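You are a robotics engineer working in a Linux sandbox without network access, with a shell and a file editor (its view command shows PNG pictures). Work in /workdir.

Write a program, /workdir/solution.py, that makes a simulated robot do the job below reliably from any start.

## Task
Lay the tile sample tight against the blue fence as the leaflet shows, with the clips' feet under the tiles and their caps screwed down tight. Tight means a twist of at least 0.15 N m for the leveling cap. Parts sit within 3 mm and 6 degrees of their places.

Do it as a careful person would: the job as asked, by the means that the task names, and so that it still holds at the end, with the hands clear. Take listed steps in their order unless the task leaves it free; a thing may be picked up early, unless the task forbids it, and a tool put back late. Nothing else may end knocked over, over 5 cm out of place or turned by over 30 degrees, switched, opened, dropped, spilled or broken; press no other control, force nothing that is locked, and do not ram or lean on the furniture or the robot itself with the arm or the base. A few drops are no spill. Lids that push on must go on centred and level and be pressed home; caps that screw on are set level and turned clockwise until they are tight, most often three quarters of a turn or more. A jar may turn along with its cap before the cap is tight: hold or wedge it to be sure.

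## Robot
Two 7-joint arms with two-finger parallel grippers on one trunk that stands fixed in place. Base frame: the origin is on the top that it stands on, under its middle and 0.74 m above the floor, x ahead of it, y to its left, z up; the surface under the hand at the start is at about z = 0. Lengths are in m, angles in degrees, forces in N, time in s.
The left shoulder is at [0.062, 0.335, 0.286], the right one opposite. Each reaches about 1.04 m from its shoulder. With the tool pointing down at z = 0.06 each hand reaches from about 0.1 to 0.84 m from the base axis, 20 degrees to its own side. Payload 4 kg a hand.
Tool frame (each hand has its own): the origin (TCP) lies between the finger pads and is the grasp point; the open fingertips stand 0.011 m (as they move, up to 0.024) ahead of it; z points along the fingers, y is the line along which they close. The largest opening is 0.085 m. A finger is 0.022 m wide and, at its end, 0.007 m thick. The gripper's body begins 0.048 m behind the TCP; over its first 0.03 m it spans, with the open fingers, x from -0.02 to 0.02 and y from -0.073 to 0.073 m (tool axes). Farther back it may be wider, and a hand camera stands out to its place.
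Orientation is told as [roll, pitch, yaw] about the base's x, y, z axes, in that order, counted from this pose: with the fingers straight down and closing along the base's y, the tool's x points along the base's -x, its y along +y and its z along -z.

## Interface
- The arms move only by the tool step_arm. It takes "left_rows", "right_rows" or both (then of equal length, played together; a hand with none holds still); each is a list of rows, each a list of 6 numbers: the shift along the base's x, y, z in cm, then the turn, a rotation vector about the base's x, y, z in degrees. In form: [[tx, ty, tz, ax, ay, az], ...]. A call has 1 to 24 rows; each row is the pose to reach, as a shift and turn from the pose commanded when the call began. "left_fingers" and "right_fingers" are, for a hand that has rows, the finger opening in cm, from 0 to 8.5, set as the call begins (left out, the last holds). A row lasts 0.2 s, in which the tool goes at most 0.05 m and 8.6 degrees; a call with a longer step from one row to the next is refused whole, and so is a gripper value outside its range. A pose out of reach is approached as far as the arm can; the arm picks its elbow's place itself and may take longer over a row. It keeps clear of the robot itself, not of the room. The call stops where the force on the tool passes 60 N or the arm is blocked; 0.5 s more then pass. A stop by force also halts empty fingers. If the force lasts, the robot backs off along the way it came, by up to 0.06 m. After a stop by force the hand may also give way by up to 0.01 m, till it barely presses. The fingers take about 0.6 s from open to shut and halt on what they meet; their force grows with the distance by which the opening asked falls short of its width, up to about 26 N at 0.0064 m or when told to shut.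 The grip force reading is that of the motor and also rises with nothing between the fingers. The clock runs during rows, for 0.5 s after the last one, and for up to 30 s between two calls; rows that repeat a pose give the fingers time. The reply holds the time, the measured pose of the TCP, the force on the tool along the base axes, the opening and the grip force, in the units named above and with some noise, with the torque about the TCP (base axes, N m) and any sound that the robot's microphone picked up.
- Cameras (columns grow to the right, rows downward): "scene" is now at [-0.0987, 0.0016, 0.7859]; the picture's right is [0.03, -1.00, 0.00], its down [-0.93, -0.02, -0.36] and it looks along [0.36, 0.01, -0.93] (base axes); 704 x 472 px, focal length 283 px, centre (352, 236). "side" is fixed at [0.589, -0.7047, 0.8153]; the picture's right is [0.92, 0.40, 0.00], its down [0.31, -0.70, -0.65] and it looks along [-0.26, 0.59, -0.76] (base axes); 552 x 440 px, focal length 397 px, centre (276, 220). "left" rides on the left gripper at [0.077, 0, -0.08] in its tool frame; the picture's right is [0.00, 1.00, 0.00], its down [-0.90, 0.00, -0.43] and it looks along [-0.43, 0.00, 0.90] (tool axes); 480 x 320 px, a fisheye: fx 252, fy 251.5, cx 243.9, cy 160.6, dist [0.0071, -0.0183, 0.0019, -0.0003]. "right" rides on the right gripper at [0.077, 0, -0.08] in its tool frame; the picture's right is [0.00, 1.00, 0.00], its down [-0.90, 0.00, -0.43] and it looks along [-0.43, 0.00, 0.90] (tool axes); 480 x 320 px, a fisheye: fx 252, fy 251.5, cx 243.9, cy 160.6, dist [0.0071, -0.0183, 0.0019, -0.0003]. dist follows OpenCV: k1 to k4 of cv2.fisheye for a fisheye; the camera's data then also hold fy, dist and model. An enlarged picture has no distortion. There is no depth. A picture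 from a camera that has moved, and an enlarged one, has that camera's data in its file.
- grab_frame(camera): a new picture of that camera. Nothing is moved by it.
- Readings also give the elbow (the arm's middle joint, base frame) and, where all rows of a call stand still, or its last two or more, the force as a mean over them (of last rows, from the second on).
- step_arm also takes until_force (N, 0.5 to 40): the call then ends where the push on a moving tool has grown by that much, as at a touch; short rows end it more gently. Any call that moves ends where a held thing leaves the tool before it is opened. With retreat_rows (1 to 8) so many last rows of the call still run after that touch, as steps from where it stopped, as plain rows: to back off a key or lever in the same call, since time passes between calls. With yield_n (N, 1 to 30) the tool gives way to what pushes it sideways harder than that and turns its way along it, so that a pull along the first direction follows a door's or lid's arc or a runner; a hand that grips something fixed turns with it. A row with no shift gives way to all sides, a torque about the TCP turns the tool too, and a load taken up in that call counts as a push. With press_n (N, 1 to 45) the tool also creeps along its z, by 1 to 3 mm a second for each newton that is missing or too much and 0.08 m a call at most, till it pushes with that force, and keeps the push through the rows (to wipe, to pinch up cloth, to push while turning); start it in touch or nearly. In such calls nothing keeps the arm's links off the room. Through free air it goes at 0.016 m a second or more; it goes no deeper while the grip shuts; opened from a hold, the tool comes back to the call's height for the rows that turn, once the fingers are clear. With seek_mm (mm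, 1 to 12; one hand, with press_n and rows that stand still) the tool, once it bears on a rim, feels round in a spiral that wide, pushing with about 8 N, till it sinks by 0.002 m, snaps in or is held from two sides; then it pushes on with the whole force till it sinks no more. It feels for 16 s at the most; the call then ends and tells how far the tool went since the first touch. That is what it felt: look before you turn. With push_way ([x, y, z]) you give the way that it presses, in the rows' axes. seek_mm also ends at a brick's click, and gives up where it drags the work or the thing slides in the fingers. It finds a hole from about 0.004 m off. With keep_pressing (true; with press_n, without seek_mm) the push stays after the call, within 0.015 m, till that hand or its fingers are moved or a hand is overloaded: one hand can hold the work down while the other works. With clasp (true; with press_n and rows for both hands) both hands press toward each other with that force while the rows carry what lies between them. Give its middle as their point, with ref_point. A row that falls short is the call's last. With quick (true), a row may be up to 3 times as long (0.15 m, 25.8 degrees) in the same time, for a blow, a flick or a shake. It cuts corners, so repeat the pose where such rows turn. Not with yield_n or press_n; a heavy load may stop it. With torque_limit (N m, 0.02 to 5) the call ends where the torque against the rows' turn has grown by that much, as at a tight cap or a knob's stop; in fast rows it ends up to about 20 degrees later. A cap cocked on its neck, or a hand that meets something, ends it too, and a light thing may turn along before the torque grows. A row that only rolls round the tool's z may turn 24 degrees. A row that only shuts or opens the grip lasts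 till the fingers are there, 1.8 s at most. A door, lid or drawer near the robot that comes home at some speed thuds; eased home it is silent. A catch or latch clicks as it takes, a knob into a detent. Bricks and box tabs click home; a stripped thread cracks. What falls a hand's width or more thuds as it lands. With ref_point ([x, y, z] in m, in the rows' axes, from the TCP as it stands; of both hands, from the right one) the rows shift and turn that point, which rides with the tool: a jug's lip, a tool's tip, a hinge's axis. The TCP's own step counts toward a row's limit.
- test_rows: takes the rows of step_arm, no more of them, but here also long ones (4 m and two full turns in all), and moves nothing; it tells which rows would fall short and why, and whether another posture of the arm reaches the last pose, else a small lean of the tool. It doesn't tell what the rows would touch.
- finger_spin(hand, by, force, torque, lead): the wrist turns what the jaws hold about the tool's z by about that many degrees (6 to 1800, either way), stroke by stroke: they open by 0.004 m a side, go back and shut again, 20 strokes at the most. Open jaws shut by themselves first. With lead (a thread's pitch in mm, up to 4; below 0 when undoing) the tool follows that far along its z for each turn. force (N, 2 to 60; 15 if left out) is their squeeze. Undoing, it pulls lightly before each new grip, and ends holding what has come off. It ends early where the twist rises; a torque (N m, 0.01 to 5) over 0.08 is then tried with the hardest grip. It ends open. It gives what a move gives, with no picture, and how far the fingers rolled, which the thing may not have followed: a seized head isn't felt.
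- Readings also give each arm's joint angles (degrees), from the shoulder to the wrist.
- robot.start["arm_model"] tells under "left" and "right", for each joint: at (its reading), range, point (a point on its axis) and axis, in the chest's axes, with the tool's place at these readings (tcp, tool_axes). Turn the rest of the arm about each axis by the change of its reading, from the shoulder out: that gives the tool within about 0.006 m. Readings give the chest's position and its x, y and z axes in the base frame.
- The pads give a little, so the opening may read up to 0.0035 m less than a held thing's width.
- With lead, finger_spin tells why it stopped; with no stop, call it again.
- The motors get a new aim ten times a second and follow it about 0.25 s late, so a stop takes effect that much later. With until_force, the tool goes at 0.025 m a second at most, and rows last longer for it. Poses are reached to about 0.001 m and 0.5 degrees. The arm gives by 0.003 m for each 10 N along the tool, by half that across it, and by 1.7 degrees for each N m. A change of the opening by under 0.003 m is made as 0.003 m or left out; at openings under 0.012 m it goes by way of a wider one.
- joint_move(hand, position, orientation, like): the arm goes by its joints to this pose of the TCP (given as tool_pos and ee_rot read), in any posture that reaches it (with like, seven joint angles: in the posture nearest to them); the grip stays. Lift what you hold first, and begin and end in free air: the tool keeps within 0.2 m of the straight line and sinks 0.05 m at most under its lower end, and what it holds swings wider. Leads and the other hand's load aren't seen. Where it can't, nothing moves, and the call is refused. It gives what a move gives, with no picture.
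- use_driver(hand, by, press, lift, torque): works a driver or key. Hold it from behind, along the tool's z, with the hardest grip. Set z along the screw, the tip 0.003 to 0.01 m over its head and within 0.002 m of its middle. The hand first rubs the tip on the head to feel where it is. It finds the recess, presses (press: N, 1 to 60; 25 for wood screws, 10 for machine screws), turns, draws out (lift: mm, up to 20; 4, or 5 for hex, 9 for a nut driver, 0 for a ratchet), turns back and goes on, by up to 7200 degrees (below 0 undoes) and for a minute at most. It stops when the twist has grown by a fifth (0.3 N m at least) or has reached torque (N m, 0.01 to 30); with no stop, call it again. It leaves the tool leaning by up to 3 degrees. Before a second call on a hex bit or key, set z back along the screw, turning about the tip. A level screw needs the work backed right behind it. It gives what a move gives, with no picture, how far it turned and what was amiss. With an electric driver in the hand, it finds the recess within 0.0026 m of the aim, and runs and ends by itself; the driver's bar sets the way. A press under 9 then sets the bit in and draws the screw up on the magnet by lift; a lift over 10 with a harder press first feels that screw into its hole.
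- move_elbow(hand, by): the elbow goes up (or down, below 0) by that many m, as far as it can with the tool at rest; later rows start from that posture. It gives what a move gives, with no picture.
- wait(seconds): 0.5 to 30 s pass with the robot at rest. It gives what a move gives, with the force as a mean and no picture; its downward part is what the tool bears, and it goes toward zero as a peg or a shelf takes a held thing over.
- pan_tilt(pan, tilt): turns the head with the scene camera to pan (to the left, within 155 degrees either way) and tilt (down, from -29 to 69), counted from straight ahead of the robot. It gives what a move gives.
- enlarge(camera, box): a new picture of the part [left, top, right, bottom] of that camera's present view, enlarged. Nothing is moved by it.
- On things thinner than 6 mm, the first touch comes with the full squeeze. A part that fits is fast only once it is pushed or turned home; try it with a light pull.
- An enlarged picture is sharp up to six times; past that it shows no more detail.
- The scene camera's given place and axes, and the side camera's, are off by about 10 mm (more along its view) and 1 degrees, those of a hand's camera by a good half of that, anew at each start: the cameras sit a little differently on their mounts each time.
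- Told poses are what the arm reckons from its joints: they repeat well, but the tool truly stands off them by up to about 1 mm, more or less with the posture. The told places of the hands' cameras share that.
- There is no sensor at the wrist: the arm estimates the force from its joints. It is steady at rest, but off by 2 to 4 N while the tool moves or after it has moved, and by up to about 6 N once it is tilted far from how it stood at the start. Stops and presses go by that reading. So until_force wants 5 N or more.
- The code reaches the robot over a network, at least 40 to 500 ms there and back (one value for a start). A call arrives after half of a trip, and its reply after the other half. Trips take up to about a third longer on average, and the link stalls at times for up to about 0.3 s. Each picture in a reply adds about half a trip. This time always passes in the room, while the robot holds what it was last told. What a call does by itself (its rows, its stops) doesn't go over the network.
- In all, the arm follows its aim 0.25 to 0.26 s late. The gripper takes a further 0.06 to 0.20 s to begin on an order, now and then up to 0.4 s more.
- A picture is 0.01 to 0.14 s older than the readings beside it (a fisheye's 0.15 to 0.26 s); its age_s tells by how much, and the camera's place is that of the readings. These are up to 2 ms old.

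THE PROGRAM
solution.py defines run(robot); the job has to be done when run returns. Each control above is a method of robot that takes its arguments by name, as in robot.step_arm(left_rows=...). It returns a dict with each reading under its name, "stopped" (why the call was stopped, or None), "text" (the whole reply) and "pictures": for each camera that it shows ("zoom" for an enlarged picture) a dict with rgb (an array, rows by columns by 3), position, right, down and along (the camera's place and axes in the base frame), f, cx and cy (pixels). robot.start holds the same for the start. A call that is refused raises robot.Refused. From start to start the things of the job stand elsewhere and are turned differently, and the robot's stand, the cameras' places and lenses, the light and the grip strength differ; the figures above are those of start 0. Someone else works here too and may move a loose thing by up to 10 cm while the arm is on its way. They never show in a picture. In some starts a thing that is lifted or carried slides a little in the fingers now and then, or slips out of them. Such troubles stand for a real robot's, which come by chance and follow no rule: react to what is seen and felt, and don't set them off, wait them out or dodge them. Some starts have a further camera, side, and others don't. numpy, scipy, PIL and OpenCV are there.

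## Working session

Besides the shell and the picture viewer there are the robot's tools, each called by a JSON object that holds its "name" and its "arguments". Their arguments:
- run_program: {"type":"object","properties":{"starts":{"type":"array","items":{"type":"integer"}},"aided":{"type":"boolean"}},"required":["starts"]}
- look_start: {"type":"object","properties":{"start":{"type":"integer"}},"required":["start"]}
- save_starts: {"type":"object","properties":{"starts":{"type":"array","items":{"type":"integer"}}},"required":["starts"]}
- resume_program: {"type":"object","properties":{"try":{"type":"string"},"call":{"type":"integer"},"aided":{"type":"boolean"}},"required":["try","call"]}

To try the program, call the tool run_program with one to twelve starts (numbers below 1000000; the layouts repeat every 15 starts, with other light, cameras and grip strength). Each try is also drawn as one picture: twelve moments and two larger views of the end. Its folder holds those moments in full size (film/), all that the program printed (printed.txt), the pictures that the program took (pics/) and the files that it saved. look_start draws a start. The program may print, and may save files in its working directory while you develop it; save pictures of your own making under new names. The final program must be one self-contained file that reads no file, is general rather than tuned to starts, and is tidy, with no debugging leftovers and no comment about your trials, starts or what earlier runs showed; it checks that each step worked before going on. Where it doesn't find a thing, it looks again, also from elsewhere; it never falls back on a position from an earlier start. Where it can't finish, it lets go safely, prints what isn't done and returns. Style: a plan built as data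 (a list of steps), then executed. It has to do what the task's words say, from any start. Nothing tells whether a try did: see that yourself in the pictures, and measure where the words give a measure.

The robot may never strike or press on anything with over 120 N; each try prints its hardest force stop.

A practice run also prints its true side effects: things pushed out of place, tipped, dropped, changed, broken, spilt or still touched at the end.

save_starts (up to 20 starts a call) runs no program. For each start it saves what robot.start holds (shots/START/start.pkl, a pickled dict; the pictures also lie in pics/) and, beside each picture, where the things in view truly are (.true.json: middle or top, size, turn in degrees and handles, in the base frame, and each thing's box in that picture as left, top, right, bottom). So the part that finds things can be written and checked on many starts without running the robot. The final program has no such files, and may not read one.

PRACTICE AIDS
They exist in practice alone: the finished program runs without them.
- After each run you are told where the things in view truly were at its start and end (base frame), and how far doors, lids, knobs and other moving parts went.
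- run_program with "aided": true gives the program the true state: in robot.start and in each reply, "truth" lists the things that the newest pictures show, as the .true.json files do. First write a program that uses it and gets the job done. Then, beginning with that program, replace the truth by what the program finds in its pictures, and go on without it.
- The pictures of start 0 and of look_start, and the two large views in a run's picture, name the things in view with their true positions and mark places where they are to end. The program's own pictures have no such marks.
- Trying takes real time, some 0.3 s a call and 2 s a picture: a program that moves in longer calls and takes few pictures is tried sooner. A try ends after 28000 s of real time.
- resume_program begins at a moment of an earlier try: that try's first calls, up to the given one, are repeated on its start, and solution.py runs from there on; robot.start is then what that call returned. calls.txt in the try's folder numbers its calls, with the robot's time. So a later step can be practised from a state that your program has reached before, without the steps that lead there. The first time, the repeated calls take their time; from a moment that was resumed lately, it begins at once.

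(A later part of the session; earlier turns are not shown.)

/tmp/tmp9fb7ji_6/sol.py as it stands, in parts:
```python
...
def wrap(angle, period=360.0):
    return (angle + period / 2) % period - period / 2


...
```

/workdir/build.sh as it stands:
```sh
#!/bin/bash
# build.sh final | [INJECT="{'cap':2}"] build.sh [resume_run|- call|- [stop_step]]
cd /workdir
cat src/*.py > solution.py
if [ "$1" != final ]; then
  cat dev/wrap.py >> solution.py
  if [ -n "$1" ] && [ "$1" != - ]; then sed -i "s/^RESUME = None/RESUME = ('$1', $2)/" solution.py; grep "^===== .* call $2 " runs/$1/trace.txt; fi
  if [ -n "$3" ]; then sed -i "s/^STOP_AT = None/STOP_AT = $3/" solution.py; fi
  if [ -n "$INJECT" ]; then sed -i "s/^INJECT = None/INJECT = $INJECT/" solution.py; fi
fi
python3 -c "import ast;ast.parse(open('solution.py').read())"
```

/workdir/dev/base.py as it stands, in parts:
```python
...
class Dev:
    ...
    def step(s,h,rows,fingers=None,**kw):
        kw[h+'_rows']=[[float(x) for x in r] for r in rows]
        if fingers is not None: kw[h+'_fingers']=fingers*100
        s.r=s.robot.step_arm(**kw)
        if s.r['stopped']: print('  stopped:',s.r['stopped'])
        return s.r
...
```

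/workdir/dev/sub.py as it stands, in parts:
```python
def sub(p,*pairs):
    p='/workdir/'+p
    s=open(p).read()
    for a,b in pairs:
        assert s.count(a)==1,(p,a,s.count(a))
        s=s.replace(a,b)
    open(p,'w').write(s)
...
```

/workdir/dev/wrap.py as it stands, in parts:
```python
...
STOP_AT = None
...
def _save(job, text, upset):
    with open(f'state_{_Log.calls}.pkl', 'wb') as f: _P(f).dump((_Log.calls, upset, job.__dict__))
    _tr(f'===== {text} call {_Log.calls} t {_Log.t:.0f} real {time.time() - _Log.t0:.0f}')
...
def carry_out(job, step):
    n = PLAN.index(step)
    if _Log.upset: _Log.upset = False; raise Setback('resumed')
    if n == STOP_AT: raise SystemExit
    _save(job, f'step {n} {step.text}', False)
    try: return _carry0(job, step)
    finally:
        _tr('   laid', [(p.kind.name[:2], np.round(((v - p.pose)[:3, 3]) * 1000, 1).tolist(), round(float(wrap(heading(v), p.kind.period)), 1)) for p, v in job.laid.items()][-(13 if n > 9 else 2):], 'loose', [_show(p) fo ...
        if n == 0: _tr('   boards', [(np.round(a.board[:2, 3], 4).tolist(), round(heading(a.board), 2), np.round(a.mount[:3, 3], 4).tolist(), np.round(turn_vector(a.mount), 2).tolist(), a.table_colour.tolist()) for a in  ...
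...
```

```bash
cd /workdir && sed -n 78,232p src/20_vision.py; cat dev/show.py dev/tr.py dev/sub.py dev/lib.py; ls runs | tail -30
```

```text
        """The image's values at these pixels; zero outside the picture."""
        shape = pixels.shape[:-1]
        grid = np.clip(pixels, -9, 9000).astype(np.float32).reshape(-1, shape[-1], 2)
        if len(grid) > 30000:
            grid = grid.reshape(shape[0], -1, 2)
        values = cv2.remap(image, grid[..., 0], grid[..., 1], cv2.INTER_LINEAR)
        return values.reshape(shape + image.shape[2:])

    def silhouette(self, bodies, grow=0):
        """The mask of the pixels that these convex bodies cover."""
        mask = np.zeros(self.clear.shape, np.uint8)
        for body in bodies:
            a, b = np.triu_indices(len(body))
            mix = np.linspace(0, 1, 7)[:, None, None]
            points = (mix * body[a] + (1 - mix) * body[b]).reshape(-1, 3)
            points = points[(points - self.origin) @ self.pose[:3, 2] > 0.01]
            if len(points) > 2:
                pixels = np.clip(self.project(points), -5000, 5000).round().astype(np.int32)
                cv2.fillConvexPoly(mask, cv2.convexHull(pixels), 1)
        return cv2.dilate(mask, np.ones((2 * grow + 1,) * 2, np.uint8))

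    def hide(self, bodies, grow=2):
        """Leaves out of all measurements what lies behind these bodies."""
        self.clear = self.clear * (1 - self.silhouette(bodies, grow))
        return self

    def scale(self, point):
        """The size of a pixel at this point."""
        return np.linalg.norm(point - self.origin) / self.focal[0]

    def without(self, parts):
        """The same picture with these parts left out of all measurements."""
        view = copy.copy(self)
        for part in parts:
            view.hide(part.bodies, int(np.ceil(0.003 / self.scale(part.middle))))
        return view

    def likeness(self, colour):
        """How much each pixel has this colour, from 0 to 1, judged against the table's colour."""
        if not self.maps:
            smooth = cv2.GaussianBlur(self.rgb, (0, 0), 0.7)
            r, g, b = np.moveaxis(smooth / self.table_colour + 0.04, -1, 0)
            total = r + g + b
            warm, cool = np.log(r / g), np.log(b / g)
            lit = ramp(total, 0.55, 0.8)
            self.maps = {
                "red": ramp((r - np.maximum(g, b)) / total, 0.05, 0.14),
                "yellow": ramp((np.minimum(r, g) - b) / total, 0.04, 0.13),
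                "green": ramp(-warm, 0.12, 0.20) * ramp(-cool, -0.36, -0.28) * lit,
                "blue": ramp(cool - warm, 0.55, 0.80) * ramp(cool, 0.33, 0.45),
                "cream": (ramp(total, 3.3, 3.9) * ramp(cool, 0.04, 0.10) * ramp(-cool, -0.34, -0.27)
                          * ramp(warm, -0.22, -0.15)),
                "table": ramp(-abs(warm), -0.09, -0.05) * ramp(-abs(cool), -0.13, -0.08) * lit}
        return self.maps[colour]


class TopView:
    """A square of a level plane, drawn as seen from straight above."""

    def __init__(self, view, middle, half, z, cell=0.004):
        self.view, self.cell = view, cell
        self.corner = np.asarray(middle[:2]) - half
        steps = np.arange(int(2 * half / cell)) * cell
        x, y = np.meshgrid(self.corner[0] + steps, self.corner[1] + steps)
        self.pixels = view.project(np.dstack([x, y, np.full_like(x, z)]))
        self.clear = view.read(view.clear, self.pixels)

    def draw(self, colour):
        return self.view.read(self.view.likeness(colour), self.pixels) * self.clear

    def point(self, cell):
        return self.corner + np.asarray(cell) * self.cell

    def stencil(self, rectangles, yaw, half, grow=0.0):
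        """The (x range, y range) rectangles, turned about the middle of a square image."""
        n = int(half / self.cell)
        image = np.zeros((2 * n + 1,) * 2, np.uint8)
        for xs, ys in rectangles:
            points = box((xs[0] - grow, xs[1] + grow), (ys[0] - grow, ys[1] + grow), [0])
            cells = apply(turn(z=yaw), points[[0, 1, 3, 2]])[:, :2] / self.cell + n
            cv2.fillConvexPoly(image, (cells * 16).round().astype(np.int32), 1, shift=4)
        return image.astype(np.float32)

    def match(self, colour, rectangles, yaws, least):
        """Yields, the best first, the (x, y, yaw) where the rectangles have that colour and
        their surroundings don't."""
        image = self.draw(colour)
        half = max(np.hypot(x, y) for xs, ys in rectangles for x in xs for y in ys) + 0.03

        def mean(kernel):
            kernel = kernel / kernel.sum()
            seen = cv2.filter2D(self.clear, -1, kernel, borderType=cv2.BORDER_CONSTANT)
            total = cv2.filter2D(image, -1, kernel, borderType=cv2.BORDER_CONSTANT)
            return total / np.maximum(seen, 0.6)

        best, best_yaw = np.zeros_like(image), np.zeros_like(image)
        for yaw in yaws if image.sum() > 50 else []:
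            inner, near, far = (self.stencil(rectangles, yaw, half, g) for g in (-0.003, 0.002, 0.014))
            score = mean(inner) - mean(far - near)
            best_yaw[score > best] = yaw
            best = np.maximum(best, score)
        while best.max() > least:
            row, column = np.unravel_index(best.argmax(), best.shape)
            yaw = best_yaw[row, column]
            yield (*self.point([column, row]), yaw)
            taken = self.stencil(rectangles, yaw, half, 0.02)
            rows, columns = np.nonzero(taken)
            best[np.clip(rows + row - len(taken) // 2, 0, len(best) - 1),
                 np.clip(columns + column - len(taken) // 2, 0, len(best) - 1)] = 0


def outline(view, pieces, pose, spacing):
    """Points on the outline of convex pieces, in their own frame, and its normals in the picture."""
    toward = apply(pose, np.vstack(pieces).mean(0)) - view.origin
    aim = Rotation.align_vectors([[0, 0, 1]], [toward])[0].as_matrix()

    def flatten(points):
        local = (apply(pose, points) - view.origin) @ aim.T
        return (local[:, :2] / np.maximum(local[:, 2:], 1e-3)).astype(np.float32)

    rims = [p[cv2.convexHull(flatten(p) * 1000, returnPoints=False)[:, 0]] for p in pieces]
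    points, ahead = [], []
    for rim in rims:
        ends = np.roll(rim, -1, 0)
        lengths = np.linalg.norm(ends - rim, axis=1)
        marks = np.arange(spacing / 2, lengths.sum(), spacing)
        edge = np.searchsorted(np.cumsum(lengths), marks)
        way = (ends - rim)[edge] / lengths[edge, None]
        samples = ends[edge] - way * (np.cumsum(lengths)[edge] - marks)[:, None]
        free = np.ones(len(samples), bool)
        for other in (r for r in rims if r is not rim):
            a = flatten(other)
            side, offset = np.roll(a, -1, 0) - a, flatten(samples)[:, None] - a
            free &= (side[:, 0] * offset[..., 1] - side[:, 1] * offset[..., 0]).min(1) < 0
        points.append(samples[free])
        ahead.append(samples[free] + way[free] * 1e-4)
    points, ahead = np.vstack(points), np.vstack(ahead)
    tangents = view.project(apply(pose, ahead)) - view.project(apply(pose, points))
    tangents /= np.maximum(np.linalg.norm(tangents, axis=1, keepdims=True), 1e-9)
    return points, tangents[:, ::-1] * [1, -1]


def find_edges(view, kind, pixels, normals, reach):
    """Looks for the part's edge along each normal, up to `reach` pixels either way.

    Returns the offsets, which points have an edge, and which could be seen at all."""
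    steps = np.arange(-reach - 1.5, reach + 1.6, 0.5)
    lines = pixels[:, None] + steps[None, :, None] * normals[:, None]
    clear = view.read(view.clear, lines) > 0.99
    if kind.is_tile:
        # The glaze is even, so its edge is the first marked change on the way out.
        profile = np.log(view.read(view.rgb, lines) + 25)
        profile = cv2.GaussianBlur(profile, (7, 1), 1.2)
        change = profile[:, 4:] - profile[:, :-4]
        grey = change.mean(-1, keepdims=True)
from lib import *
def load(run):
    from runname import runname; run=runname(run)
    V,F=pickle.load(open(run+'/log.pkl','rb')); out={}
    for e in V:
        v=View.__new__(View); v.__dict__.update(e['view']); v.rgb=cv2.imdecode(e['png'],1).astype(np.float32); v.clear=cv2.imdecode(e['clear'],0).astype(np.float32); v.maps={}
        v.where=e['where']; v.truth=e['truth']; v.fits=[f for f in F if f[0]==e['call']]; out[e['call']]=v
    return out
KS=(*KINDS, STEM, HALF_CLIP)
def render(v,k=1,init=True):
    im=big(v,k); m=cv2.resize(v.clear,None,fx=k,fy=k)<.5; im[m]=(im[m]*.6+[40,0,0]).astype(np.uint8)
    for f in v.fits:
        if init: draw(im,v,KS[f[1]],f[2],(255,255,0),k)
        draw(im,v,KS[f[1]],f[3],k=k)
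    return im
if __name__=='__main__':
    V=load(sys.argv[1])
    if len(sys.argv)<3:
        print([(c,v.where.split('>')[-3:-1]) for c,v in V.items()]); sys.exit()
    sel=eval(sys.argv[2]) if sys.argv[2][0] in '[r(' else [c for c,v in V.items() if sys.argv[2] in v.where]
    mont([lab(render(V[c]),c) for c in sel if c in V],'/workdir/v/a.png',int(sys.argv[3]) if len(sys.argv)>3 else 3,int(sys.argv[4]) if len(sys.argv)>4 else None)
import sys,re,glob
from runname import runname; run=runname(sys.argv[1])
a,b=int(sys.argv[2]),int(sys.argv[3]); pat=sys.argv[4] if len(sys.argv)>4 else ''
cur=0
for l in open(run+'/trace.txt'):
    m=re.match(r'(\d+) ',l)
    if m: cur=int(m[1])
    if a<=cur<=b and re.search(pat,l) and 'laid [' not in l and 'enlarge' not in l and 'grab_frame' not in l:
        l=re.sub(r'(\w+>)+(\w+>\w+) ',r'\2 ',l); l=l.replace("'",'').replace(', ',',').replace('right_','').replace('left_','')
        l=l if ' fit ' in l else re.sub(r'\[(-?0\.\d+),(-?0\.\d+),(-?0\.\d+)\] \[',lambda m:'[%.1f,%.1f,%.1f] ['%tuple(1000*float(x) for x in m.groups()),l,count=1)
        if '-q' not in sys.argv: l=re.sub(r' q \[.*?\]','',l)
        print(re.sub(r'stopped in row (\d+) \(\w+ hand\): (.{30}).*',r'STOP\1 \2',l.rstrip())[:190])
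def sub(p,*pairs):
    p='/workdir/'+p
    s=open(p).read()
    for a,b in pairs:
        assert s.count(a)==1,(p,a,s.count(a))
        s=s.replace(a,b)
    open(p,'w').write(s)
def between(p,a,b,new):
    p='/workdir/'+p
    s=open(p).read(); assert s.count(a)==1,(a,s.count(a)); i=s.index(a); j=s.index(b,i) if b else len(s)
    open(p,'w').write(s[:i]+new+s[j:])
import sys,glob,pickle,json,numpy as np,cv2
sys.path.insert(0,'/workdir/dev')
from mont import mont,lab
from truth import truth
src=''.join(open(f).read() for f in sorted(glob.glob('/workdir/src/[0-8]*.py')))
import os,tempfile; _d=tempfile.mkdtemp(); open(_d+'/sol.py','w').write(src); sys.path.insert(0,_d)
from sol import *
def tool(r,h):
    T=shift(*r[h+'_tool_pos']); T[:3,:3]=Rotation.from_euler('xyz',r[h+'_ee_rot'],degrees=True).as_matrix(); return T@DOWN
def draw(im,view,kind,pose,col=(255,0,255),k=1):
    p,_=outline(view,kind.pieces,pose,.004 if kind.is_tile else .002)
    for q in (view.project(apply(pose,p))+.5)*k-.5: cv2.circle(im,(int(np.clip(q[0],-99,9999)*8),int(np.clip(q[1],-99,9999)*8)),6,col,-1,cv2.LINE_AA,3)
def big(view,k=1): return cv2.resize(view.rgb.astype(np.uint8)[:,:,::-1].copy(),None,fx=k,fy=k,interpolation=cv2.INTER_CUBIC)
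def mk(e,m=None):
    h=e['cam']; T=tool(e['r'],h); g=e['r'][h+'_finger_gap']; v=View(e['pic'],T)
    if m: v.correct(m[0]); v.table_colour=m[2]
    v.hide([apply(T,corners(b)) for b in hand_boxes(g)[:BOXES_IN_SIGHT]])
    return v
013_start0
014_start0
015_start0
016_start0
017_start0
018_start0
019_start0
020_start0
021_start0
022_start0
023_start0
024_start0
025_start0
026_start1
026_start2
026_start3
026_start4
027_start3
028_start10
028_start11
028_start12
028_start13
028_start14
028_start16
028_start18
028_start5
028_start6
028_start7
028_start8
028_start9
```

```bash
cd /workdir && ./build.sh - - 14
```

```text
(no output)
```

{"name": "run_program", "arguments": {"starts": [5,6,12,2,3], "aided": true}}

```text
start 5: the program ran to its end; ended at 1003 s after 568 calls; force stops 0; side effects: none; picture: runs/029_start5/film.png
truly, at the start (base frame, m): short green floor tile middle [0.205, 0.286, 0.005], turned -173.0 degrees; short green floor tile middle [0.125, 0.446, 0.005], turned 4.0 degrees; short green floor tile middle [0.326, 0.28, 0.005], turned -98.0 degrees; short green floor tile middle [0.273, 0.465, 0.005], turned -104.0 degrees; long cream floor tile middle [0.482, 0.453, 0.005], turned 124.0 degrees; leveling clip middle [0.123, -0.045, 0.023], turned 91.0 degrees; leveling clip middle [0.191, -0.203, 0.023], turned 94.0 degrees; leveling clip middle [0.162, -0.325, 0.023], turned -128.0 degrees; leveling clip middle [0.327, -0.315, 0.023], turned 177.0 degrees; leveling cap middle [0.271, -0.182, 0.014], turned 66.0 degrees; leveling cap middle [0.347, -0.175, 0.014], turned -32.0 degrees; leveling cap middle [0.465, -0.246, 0.014], turned -63.0 degrees; leveling cap middle [0.397, -0.38, 0.014], turned 18.0 degrees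; tile leaflet middle [0.572, 0.092, 0.133], turned -77.0 degrees
truly, at the end (base frame, m): short green floor tile middle [0.256, 0.113, 0.02], turned 90.0 degrees; short green floor tile middle [0.256, -0.012, 0.02], turned -91.0 degrees; short green floor tile middle [0.363, -0.012, 0.02], turned -90.0 degrees; short green floor tile middle [0.363, 0.113, 0.02], turned 90.0 degrees; long cream floor tile middle [0.311, 0.05, 0.02], turned 90.0 degrees; leveling clip middle [0.337, 0.112, 0.035], turned 90.0 degrees; leveling clip middle [0.337, -0.012, 0.035], turned -90.0 degrees; leveling clip middle [0.284, -0.012, 0.035], turned 90.0 degrees; leveling clip middle [0.284, 0.113, 0.035], turned -92.0 degrees; leveling cap middle [0.284, -0.012, 0.041], turned -154.0 degrees; leveling cap middle [0.337, 0.112, 0.043], turned -153.0 degrees; leveling cap middle [0.284, 0.113, 0.041], turned 103.0 degrees; leveling cap middle [0.337, -0.012, 0.041], turned -151.0 degrees; tile leaflet middle [0.572, 0.092, 0.133], turned -77.0 degrees
[428] Setback in "put on a cap and run it down": the cap slipped out of the fingers.
calls 568 sim 1003.1 real 962

start 6: the program ran to its end; ended at 1093 s after 525 calls; force stops 0; side effects: none; picture: runs/029_start6/film.png
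truly, at the start (base frame, m): short green floor tile middle [0.309, 0.423, 0.005], turned 91.0 degrees; short green floor tile middle [0.485, 0.527, 0.005], turned -137.0 degrees; short green floor tile middle [0.615, 0.372, 0.005], turned -113.0 degrees; short green floor tile middle [0.672, 0.612, 0.005], turned 121.0 degrees; long cream floor tile middle [0.75, 0.343, 0.005], turned 37.0 degrees; leveling clip middle [0.179, 0.072, 0.023], turned -55.0 degrees; leveling clip middle [0.054, 0.076, 0.023], turned 109.0 degrees; leveling clip middle [0.103, -0.156, 0.023], turned -82.0 degrees; leveling clip middle [0.086, -0.084, 0.023], turned 139.0 degrees; leveling cap middle [0.298, -0.012, 0.014], turned -173.0 degrees; leveling cap middle [0.277, -0.165, 0.014], turned -141.0 degrees; leveling cap middle [0.266, -0.082, 0.014], turned -75.0 degrees; leveling cap middle [0.023, -0.224, 0.014], turned 27.0 degrees; tile leaflet middle [0.603, -0.053, 0.133], turned -141.0 degrees
truly, at the end (base frame, m): short green floor tile middle [0.314, 0.164, 0.02], turned 45.0 degrees; short green floor tile middle [0.39, 0.088, 0.02], turned -135.0 degrees; short green floor tile middle [0.402, 0.253, 0.02], turned 45.0 degrees; short green floor tile middle [0.478, 0.176, 0.02], turned -135.0 degrees; long cream floor tile middle [0.396, 0.169, 0.02], turned 45.0 degrees; leveling clip middle [0.46, 0.195, 0.035], turned 45.0 degrees; leveling clip middle [0.334, 0.144, 0.035], turned -135.0 degrees; leveling clip middle [0.371, 0.107, 0.035], turned 45.0 degrees; leveling clip middle [0.421, 0.233, 0.035], turned 44.0 degrees; leveling cap middle [0.46, 0.195, 0.041], turned 177.0 degrees; leveling cap middle [0.421, 0.233, 0.041], turned 32.0 degrees; leveling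 cap middle [0.371, 0.107, 0.041], turned 76.0 degrees; leveling cap middle [0.334, 0.144, 0.041], turned -74.0 degrees; tile leaflet middle [0.603, -0.053, 0.133], turned -141.0 degrees; shirt leaflet middle [0.609, -0.819, 0.133], turned 135.0 degrees
calls 525 sim 1092.9 real 1001

start 12: the program ran to its end; ended at 1038 s after 672 calls; force stops 0; side effects: none; picture: runs/029_start12/film.png
truly, at the start (base frame, m): short green floor tile middle [0.209, 0.285, 0.005], turned 142.0 degrees; short green floor tile middle [0.102, 0.5, 0.005], turned 46.0 degrees; short green floor tile middle [0.321, 0.305, 0.005], turned -86.0 degrees; short green floor tile middle [0.251, 0.479, 0.005], turned -102.0 degrees; long cream floor tile middle [0.457, 0.412, 0.005], turned -84.0 degrees; leveling clip middle [0.213, -0.147, 0.023], turned -82.0 degrees; leveling clip middle [0.138, -0.226, 0.023], turned 65.0 degrees; leveling clip middle [0.158, -0.325, 0.023], turned -53.0 degrees; leveling clip middle [0.117, -0.451, 0.023], turned -102.0 degrees; leveling cap middle [0.343, -0.219, 0.014], turned 53.0 degrees; leveling cap middle [0.409, -0.279, 0.014], turned -111.0 degrees; leveling cap middle [0.31, -0.335, 0.014], turned -50.0 degrees; leveling cap middle [0.475, -0.34, 0.014], turned -18.0 degrees; tile leaflet middle [0.59, 0.052, 0.133], turned -96.0 degrees
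truly, at the end (base frame, m): short green floor tile middle [0.256, 0.113, 0.02], turned -90.0 degrees; short green floor tile middle [0.255, -0.012, 0.02], turned -91.0 degrees; short green floor tile middle [0.363, -0.012, 0.02], turned 90.0 degrees; short green floor tile middle [0.363, 0.113, 0.02], turned 90.0 degrees; long cream floor tile middle [0.31, 0.05, 0.02], turned 90.0 degrees; leveling clip middle [0.337, 0.113, 0.035], turned -90.0 degrees; leveling clip middle [0.337, -0.012, 0.035], turned 89.0 degrees; leveling clip middle [0.283, 0.114, 0.035], turned -90.0 degrees; leveling clip middle [0.283, -0.011, 0.035], turned 90.0 degrees; leveling cap middle [0.337, 0.113, 0.041], turned 60.0 degrees; leveling cap middle [0.337, -0.012, 0.041], turned 48.0 degrees; leveling cap middle [0.283, -0.011, 0.043], turned -7.0 degrees; leveling cap middle [0.283, 0.114, 0.041], turned 86.0 degrees; tile leaflet middle [0.59, 0.052, 0.133], turned -96.0 degrees
[183] Setback in "lay the cream tile": the cream tile slipped out of the fingers.
[427] Setback in "put on a cap and run it down": the cap slipped out of the fingers.
[461] Setback in "put on a cap and run it down": the cap slipped out of the fingers.
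calls 672 sim 1037.7 real 1011

start 2: the program ran to its end; ended at 1280 s after 705 calls; force stops 0; side effects: none; picture: runs/029_start2/film.png
truly, at the start (base frame, m): short green floor tile middle [0.457, 0.493, 0.005], turned 106.0 degrees; short green floor tile middle [0.612, 0.577, 0.005], turned -66.0 degrees; short green floor tile middle [0.577, 0.4, 0.005], turned -144.0 degrees; short green floor tile middle [0.825, 0.489, 0.005], turned 122.0 degrees; long cream floor tile middle [0.764, 0.276, 0.005], turned 95.0 degrees; leveling clip middle [0.14, 0.218, 0.023], turned -94.0 degrees; leveling clip middle [0.169, 0.012, 0.023], turned -14.0 degrees; leveling clip middle [0.103, -0.029, 0.023], turned 123.0 degrees; leveling clip middle [0.053, -0.131, 0.023], turned -76.0 degrees; leveling cap middle [0.251, -0.051, 0.014], turned -11.0 degrees; leveling cap middle [0.291, -0.19, 0.014], turned 159.0 degrees; leveling cap middle [0.189, -0.124, 0.014], turned 115.0 degrees; leveling cap middle [0.166, -0.272, 0.014], turned -32.0 degrees; tile leaflet middle [0.568, -0.004, 0.133], turned -140.0 degrees
truly, at the end (base frame, m): short green floor tile middle [0.478, 0.176, 0.02], turned -135.0 degrees; short green floor tile middle [0.403, 0.251, 0.02], turned -135.0 degrees; short green floor tile middle [0.39, 0.088, 0.02], turned -135.0 degrees; short green floor tile middle [0.315, 0.163, 0.02], turned 45.0 degrees; long cream floor tile middle [0.397, 0.169, 0.02], turned -135.0 degrees; leveling clip middle [0.333, 0.144, 0.035], turned 42.0 degrees; leveling clip middle [0.459, 0.195, 0.035], turned 45.0 degrees; leveling clip middle [0.37, 0.106, 0.035], turned 45.0 degrees; leveling cap middle [0.459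, 0.195, 0.041], turned 51.0 degrees; leveling cap middle [0.422, 0.232, 0.042], turned 8.0 degrees; leveling cap middle [0.37, 0.106, 0.043], turned 18.0 degrees; leveling cap middle [0.333, 0.144, 0.043], turned -78.0 degrees; tile leaflet middle [0.568, -0.004, 0.133], turned -140.0 degrees; shirt leaflet middle [0.609, -0.819, 0.133], turned 135.0 degrees
[164] Setback in "slide a clip under the first row": the clip slipped out of the fingers.
[423] Setback in "put on a cap and run it down": the cap slipped out of the fingers.
[564] Setback in "put on a cap and run it down": the cap slipped out of the fingers.
calls 705 sim 1279.6 real 1171

start 3: the program ran to its end; ended at 1259 s after 678 calls; force stops 0; side effects: none; picture: runs/029_start3/film.png
truly, at the start (base frame, m): short green floor tile middle [0.13, -0.006, 0.005], turned 152.0 degrees; short green floor tile middle [0.049, 0.174, 0.005], turned -135.0 degrees; short green floor tile middle [0.305, -0.021, 0.005], turned -86.0 degrees; short green floor tile middle [0.198, 0.134, 0.005], turned -84.0 degrees; long cream floor tile middle [0.42, 0.069, 0.005], turned -92.0 degrees; leveling clip middle [0.173, -0.45, 0.023], turned -94.0 degrees; leveling clip middle [0.191, -0.545, 0.023], turned -35.0 degrees; leveling clip middle [0.111, -0.615, 0.023], turned -162.0 degrees; leveling clip middle [0.342, -0.75, 0.023], turned 63.0 degrees; leveling cap middle [0.338, -0.471, 0.014], turned -35.0 degrees; leveling cap middle [0.276, -0.492, 0.014], turned -104.0 degrees; leveling cap middle [0.383, -0.566, 0.014], turned 149.0 degrees; leveling cap middle [0.406, -0.709, 0.014], turned 36.0 degrees; tile leaflet middle [0.59, -0.281, 0.133], turned -96.0 degrees
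truly, at the end (base frame, m): short green floor tile middle [0.363, -0.312, 0.02], turned -90.0 degrees; short green floor tile middle [0.257, -0.312, 0.02], turned 90.0 degrees; short green floor tile middle [0.363, -0.187, 0.02], turned -90.0 degrees; short green floor tile middle [0.256, -0.187, 0.02], turned -90.0 degrees; long cream floor tile middle [0.311, -0.25, 0.02], turned 90.0 degrees; leveling clip middle [0.284, -0.188, 0.035], turned -91.0 degrees; leveling clip middle [0.337, -0.313, 0.035], turned 90.0 degrees; leveling clip middle [0.337, -0.188, 0.035], turned -90.0 degrees; leveling clip middle [0.284, -0.313, 0.035], turned 90.0 degrees; leveling cap middle [0.337, -0.313, 0.043], turned -34.0 degrees; leveling cap middle [0.284, -0.313, 0.043], turned 158.0 degrees; leveling cap middle [0.337, -0.188, 0.041], turned -53.0 degrees; leveling cap middle [0.284, -0.188, 0.041], turned -91.0 degrees; tile leaflet middle [0.59, -0.281, 0.133], turned -96.0 degrees
[517] Setback in "put on a cap and run it down": the cap slipped out of the fingers.
calls 678 sim 1259.0 real 1128
```

```bash
cd /workdir; for s in 5 12 2 3 6; do echo "--- $s"; grep -E "=====|PRINT|EXAMINED|REFUSED|test_rows" runs/029_start$s/trace.txt | grep -v "===== step [0-9] " | cut -c1-230; grep TAKE runs/029_start$s/trace.txt | grep -v "direct True"; done
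```

```text
--- 5
===== step 10 put on a cap and run it down call 335 t 556 real 543
===== step 11 put on a cap and run it down call 372 t 629 real 619
===== step 12 put on a cap and run it down call 417 t 728 real 725
PRINT 428 Setback in "put on a cap and run it down": the cap slipped out of the fingers.
===== recover call 428 t 744 real 739
EXAMINED 442 cap [0.362, -0.188, 0.02] [('ca', [0.361, -0.189, 0.014])] [] truth ([0.361, -0.189, 0.014], 0)
===== step 12 put on a cap and run it down call 470 t 800 real 786
EXAMINED 486 cap [0.363, -0.19, 0.02] [('ca', [0.361, -0.189, 0.014])] [] truth ([0.361, -0.189, 0.014], 0)
===== step 13 put on a cap and run it down call 526 t 910 real 886
--- 12
PRINT 183 Setback in "lay the cream tile": the cream tile slipped out of the fingers.
===== recover call 183 t 264 real 263
EXAMINED 196 cream tile [0.457, 0.41, 0.02] [('cr', [0.457, 0.411, 0.005])] [] truth ([0.457, 0.412, 0.005], 0)
===== step 10 put on a cap and run it down call 374 t 529 real 549
===== step 11 put on a cap and run it down call 414 t 606 real 637
PRINT 427 Setback in "put on a cap and run it down": the cap slipped out of the fingers.
===== recover call 427 t 633 real 662
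EXAMINED 441 clip [0.353, -0.109, 0.02] [] [] truth ([0.337, -0.013, 0.035], 0)
EXAMINED 451 cap [0.356, -0.13, 0.02] [('ca', [0.358, -0.131, 0.015], 99)] [] truth ([0.358, -0.132, 0.015], 100)
PRINT 461 Setback in "put on a cap and run it down": the cap slipped out of the fingers.
===== recover call 461 t 682 real 707
EXAMINED 476 cap [0.53, -0.397, 0.02] [('ca', [0.531, -0.397, 0.014], 177)] [] truth ([0.536, -0.396, 0.017], 162)
EXAMINED 506 cap [0.607, -0.389, 0.02] [('ca', [0.607, -0.39, 0.015], 100)] [] truth ([0.607, -0.391, 0.015], 100)
EXAMINED 536 cap [0.599, -0.358, 0.02] [('ca', [0.599, -0.361, 0.014])] [] truth ([0.599, -0.361, 0.014], 0)
===== step 11 put on a cap and run it down call 551 t 800 real 803
===== step 12 put on a cap and run it down call 592 t 879 real 874
===== step 13 put on a cap and run it down call 634 t 964 real 949
TAKE 453 right ('ca', [0.358, -0.131, 0.015], 99) lean 40 slant 59 width 0.0263 opening 0.046 direct False
TAKE 478 right ('ca', [0.531, -0.397, 0.014], 177) lean 40 slant 138 width 0.0352 opening 0.055 direct False
TAKE 508 right ('ca', [0.607, -0.39, 0.015], 100) lean 40 slant 60 width 0.0263 opening 0.046 direct False
--- 2
PRINT 164 Setback in "slide a clip under the first row": the clip slipped out of the fingers.
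===== recover call 164 t 292 real 280
EXAMINED 178 clip [0.237, 0.043, 0.02] [('cl', [0.234, 0.045, 0.023])] [] truth ([0.234, 0.045, 0.023], 0)
===== step 10 put on a cap and run it down call 372 t 660 real 640
===== step 11 put on a cap and run it down call 412 t 747 real 741
PRINT 423 Setback in "put on a cap and run it down": the cap slipped out of the fingers.
===== recover call 423 t 766 real 759
EXAMINED 437 cap [0.242, 0.008, 0.02] [('ca', [0.243, 0.007, 0.014], 177)] [] truth ([0.237, 0.012, 0.018], 157)
EXAMINED 470 cap [0.598, 0.294, 0.02] [('ca', [0.598, 0.294, 0.015], 100)] [] truth ([0.597, 0.293, 0.015], 100)
EXAMINED 502 cap [0.599, 0.324, 0.02] [('ca', [0.599, 0.321, 0.014])] [] truth ([0.599, 0.321, 0.014], 0)
===== step 11 put on a cap and run it down call 517 t 914 real 873
===== step 12 put on a cap and run it down call 554 t 990 real 940
PRINT 564 Setback in "put on a cap and run it down": the cap slipped out of the fingers.
===== recover call 564 t 1005 real 952
EXAMINED 578 cap [0.213, -0.092, 0.02] [('ca', [0.213, -0.093, 0.015], 99)] [] truth ([0.212, -0.092, 0.015], 100)
EXAMINED 611 cap [0.283, -0.122, 0.02] [('ca', [0.281, -0.12, 0.014])] [] truth ([0.28, -0.12, 0.014], 0)
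===== step 12 put on a cap and run it down call 627 t 1108 real 1021
===== step 13 put on a cap and run it down call 668 t 1198 real 1097
TAKE 440 left ('ca', [0.243, 0.007, 0.014], 177) lean 40 slant 139 width 0.0352 opening 0.055 direct False
TAKE 472 left ('ca', [0.598, 0.294, 0.015], 100) lean 40 slant 60 width 0.0263 opening 0.046 direct False
TAKE 581 left ('ca', [0.213, -0.093, 0.015], 99) lean 32 slant 67 width 0.0263 opening 0.046 direct False
--- 3
EXAMINED 146 clip [0.186, -0.55, 0.02] [('cl', [0.191, -0.545, 0.023])] [] truth ([0.191, -0.545, 0.023], 0)
EXAMINED 156 clip [0.109, -0.617, 0.02] [('cl', [0.111, -0.615, 0.023])] [] truth ([0.111, -0.615, 0.023], 0)
EXAMINED 167 clip [0.177, -0.47, 0.02] [('cl', [0.173, -0.45, 0.023])] [] truth ([0.173, -0.45, 0.023], 0)
EXAMINED 308 clip [0.336, -0.746, 0.02] [('cl', [0.342, -0.75, 0.023])] [] truth ([0.342, -0.75, 0.023], 0)
===== step 10 put on a cap and run it down call 425 t 761 real 727
===== step 11 put on a cap and run it down call 469 t 860 real 816
===== step 12 put on a cap and run it down call 507 t 941 real 889
PRINT 517 Setback in "put on a cap and run it down": the cap slipped out of the fingers.
===== recover call 517 t 958 real 901
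EXAMINED 532 cap [0.425, -0.486, 0.02] [('ca', [0.427, -0.487, 0.016], 101)] [] truth ([0.427, -0.487, 0.015], 100)
EXAMINED 564 cap [0.477, 0.081, 0.02] [('ca', [0.478, 0.079, 0.014])] [] truth ([0.478, 0.079, 0.014], 0)
===== step 12 put on a cap and run it down call 579 t 1051 real 967
===== step 13 put on a cap and run it down call 618 t 1134 real 1033
TAKE 375 right ('gr', [0.049, 0.174, 0.005]) lean 0 slant 0 width 0.0496 opening 0.068 direct False
TAKE 534 right ('ca', [0.427, -0.487, 0.016], 101) lean 32 slant 69 width 0.0263 opening 0.037 direct False
TAKE 627 right ('ca', [0.276, -0.492, 0.014]) lean 12 slant 12 width 0.0263 opening 0.048 direct False
--- 6
===== step 10 put on a cap and run it down call 331 t 644 real 600
EXAMINED 347 cap [0.268, -0.081, 0.02] [('ca', [0.266, -0.082, 0.014])] [] truth ([0.266, -0.082, 0.014], 0)
EXAMINED 356 cap [0.298, -0.015, 0.02] [('ca', [0.298, -0.012, 0.014])] [] truth ([0.298, -0.012, 0.014], 0)
===== step 11 put on a cap and run it down call 397 t 785 real 734
===== step 12 put on a cap and run it down call 439 t 884 real 829
===== step 13 put on a cap and run it down call 480 t 980 real 906
```

View /workdir/runs/029_start12/film.png

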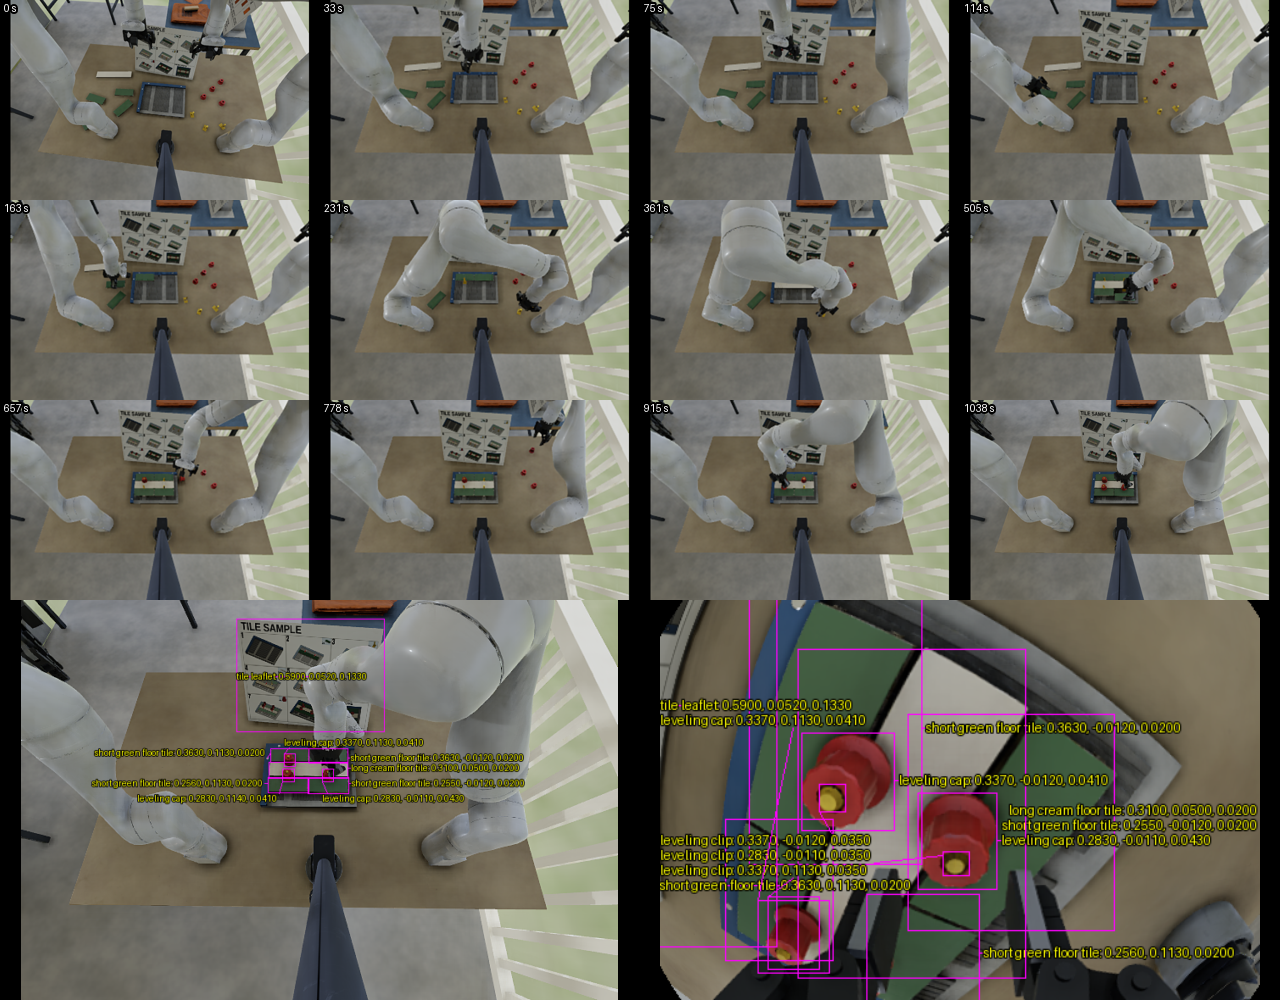

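```bash
cd /workdir && python3 - <<'E'
import sys; sys.path.insert(0,'dev')
from sub import *
sub('dev/wrap.py',("""    if n == STOP_AT: raise SystemExit
    _save(job, f'step {n} {step.text}', False)
""","""    _save(job, f'step {n} {step.text}', False)
    if n == STOP_AT: raise SystemExit
"""))
E
./build.sh
```

```text
(no output)
```

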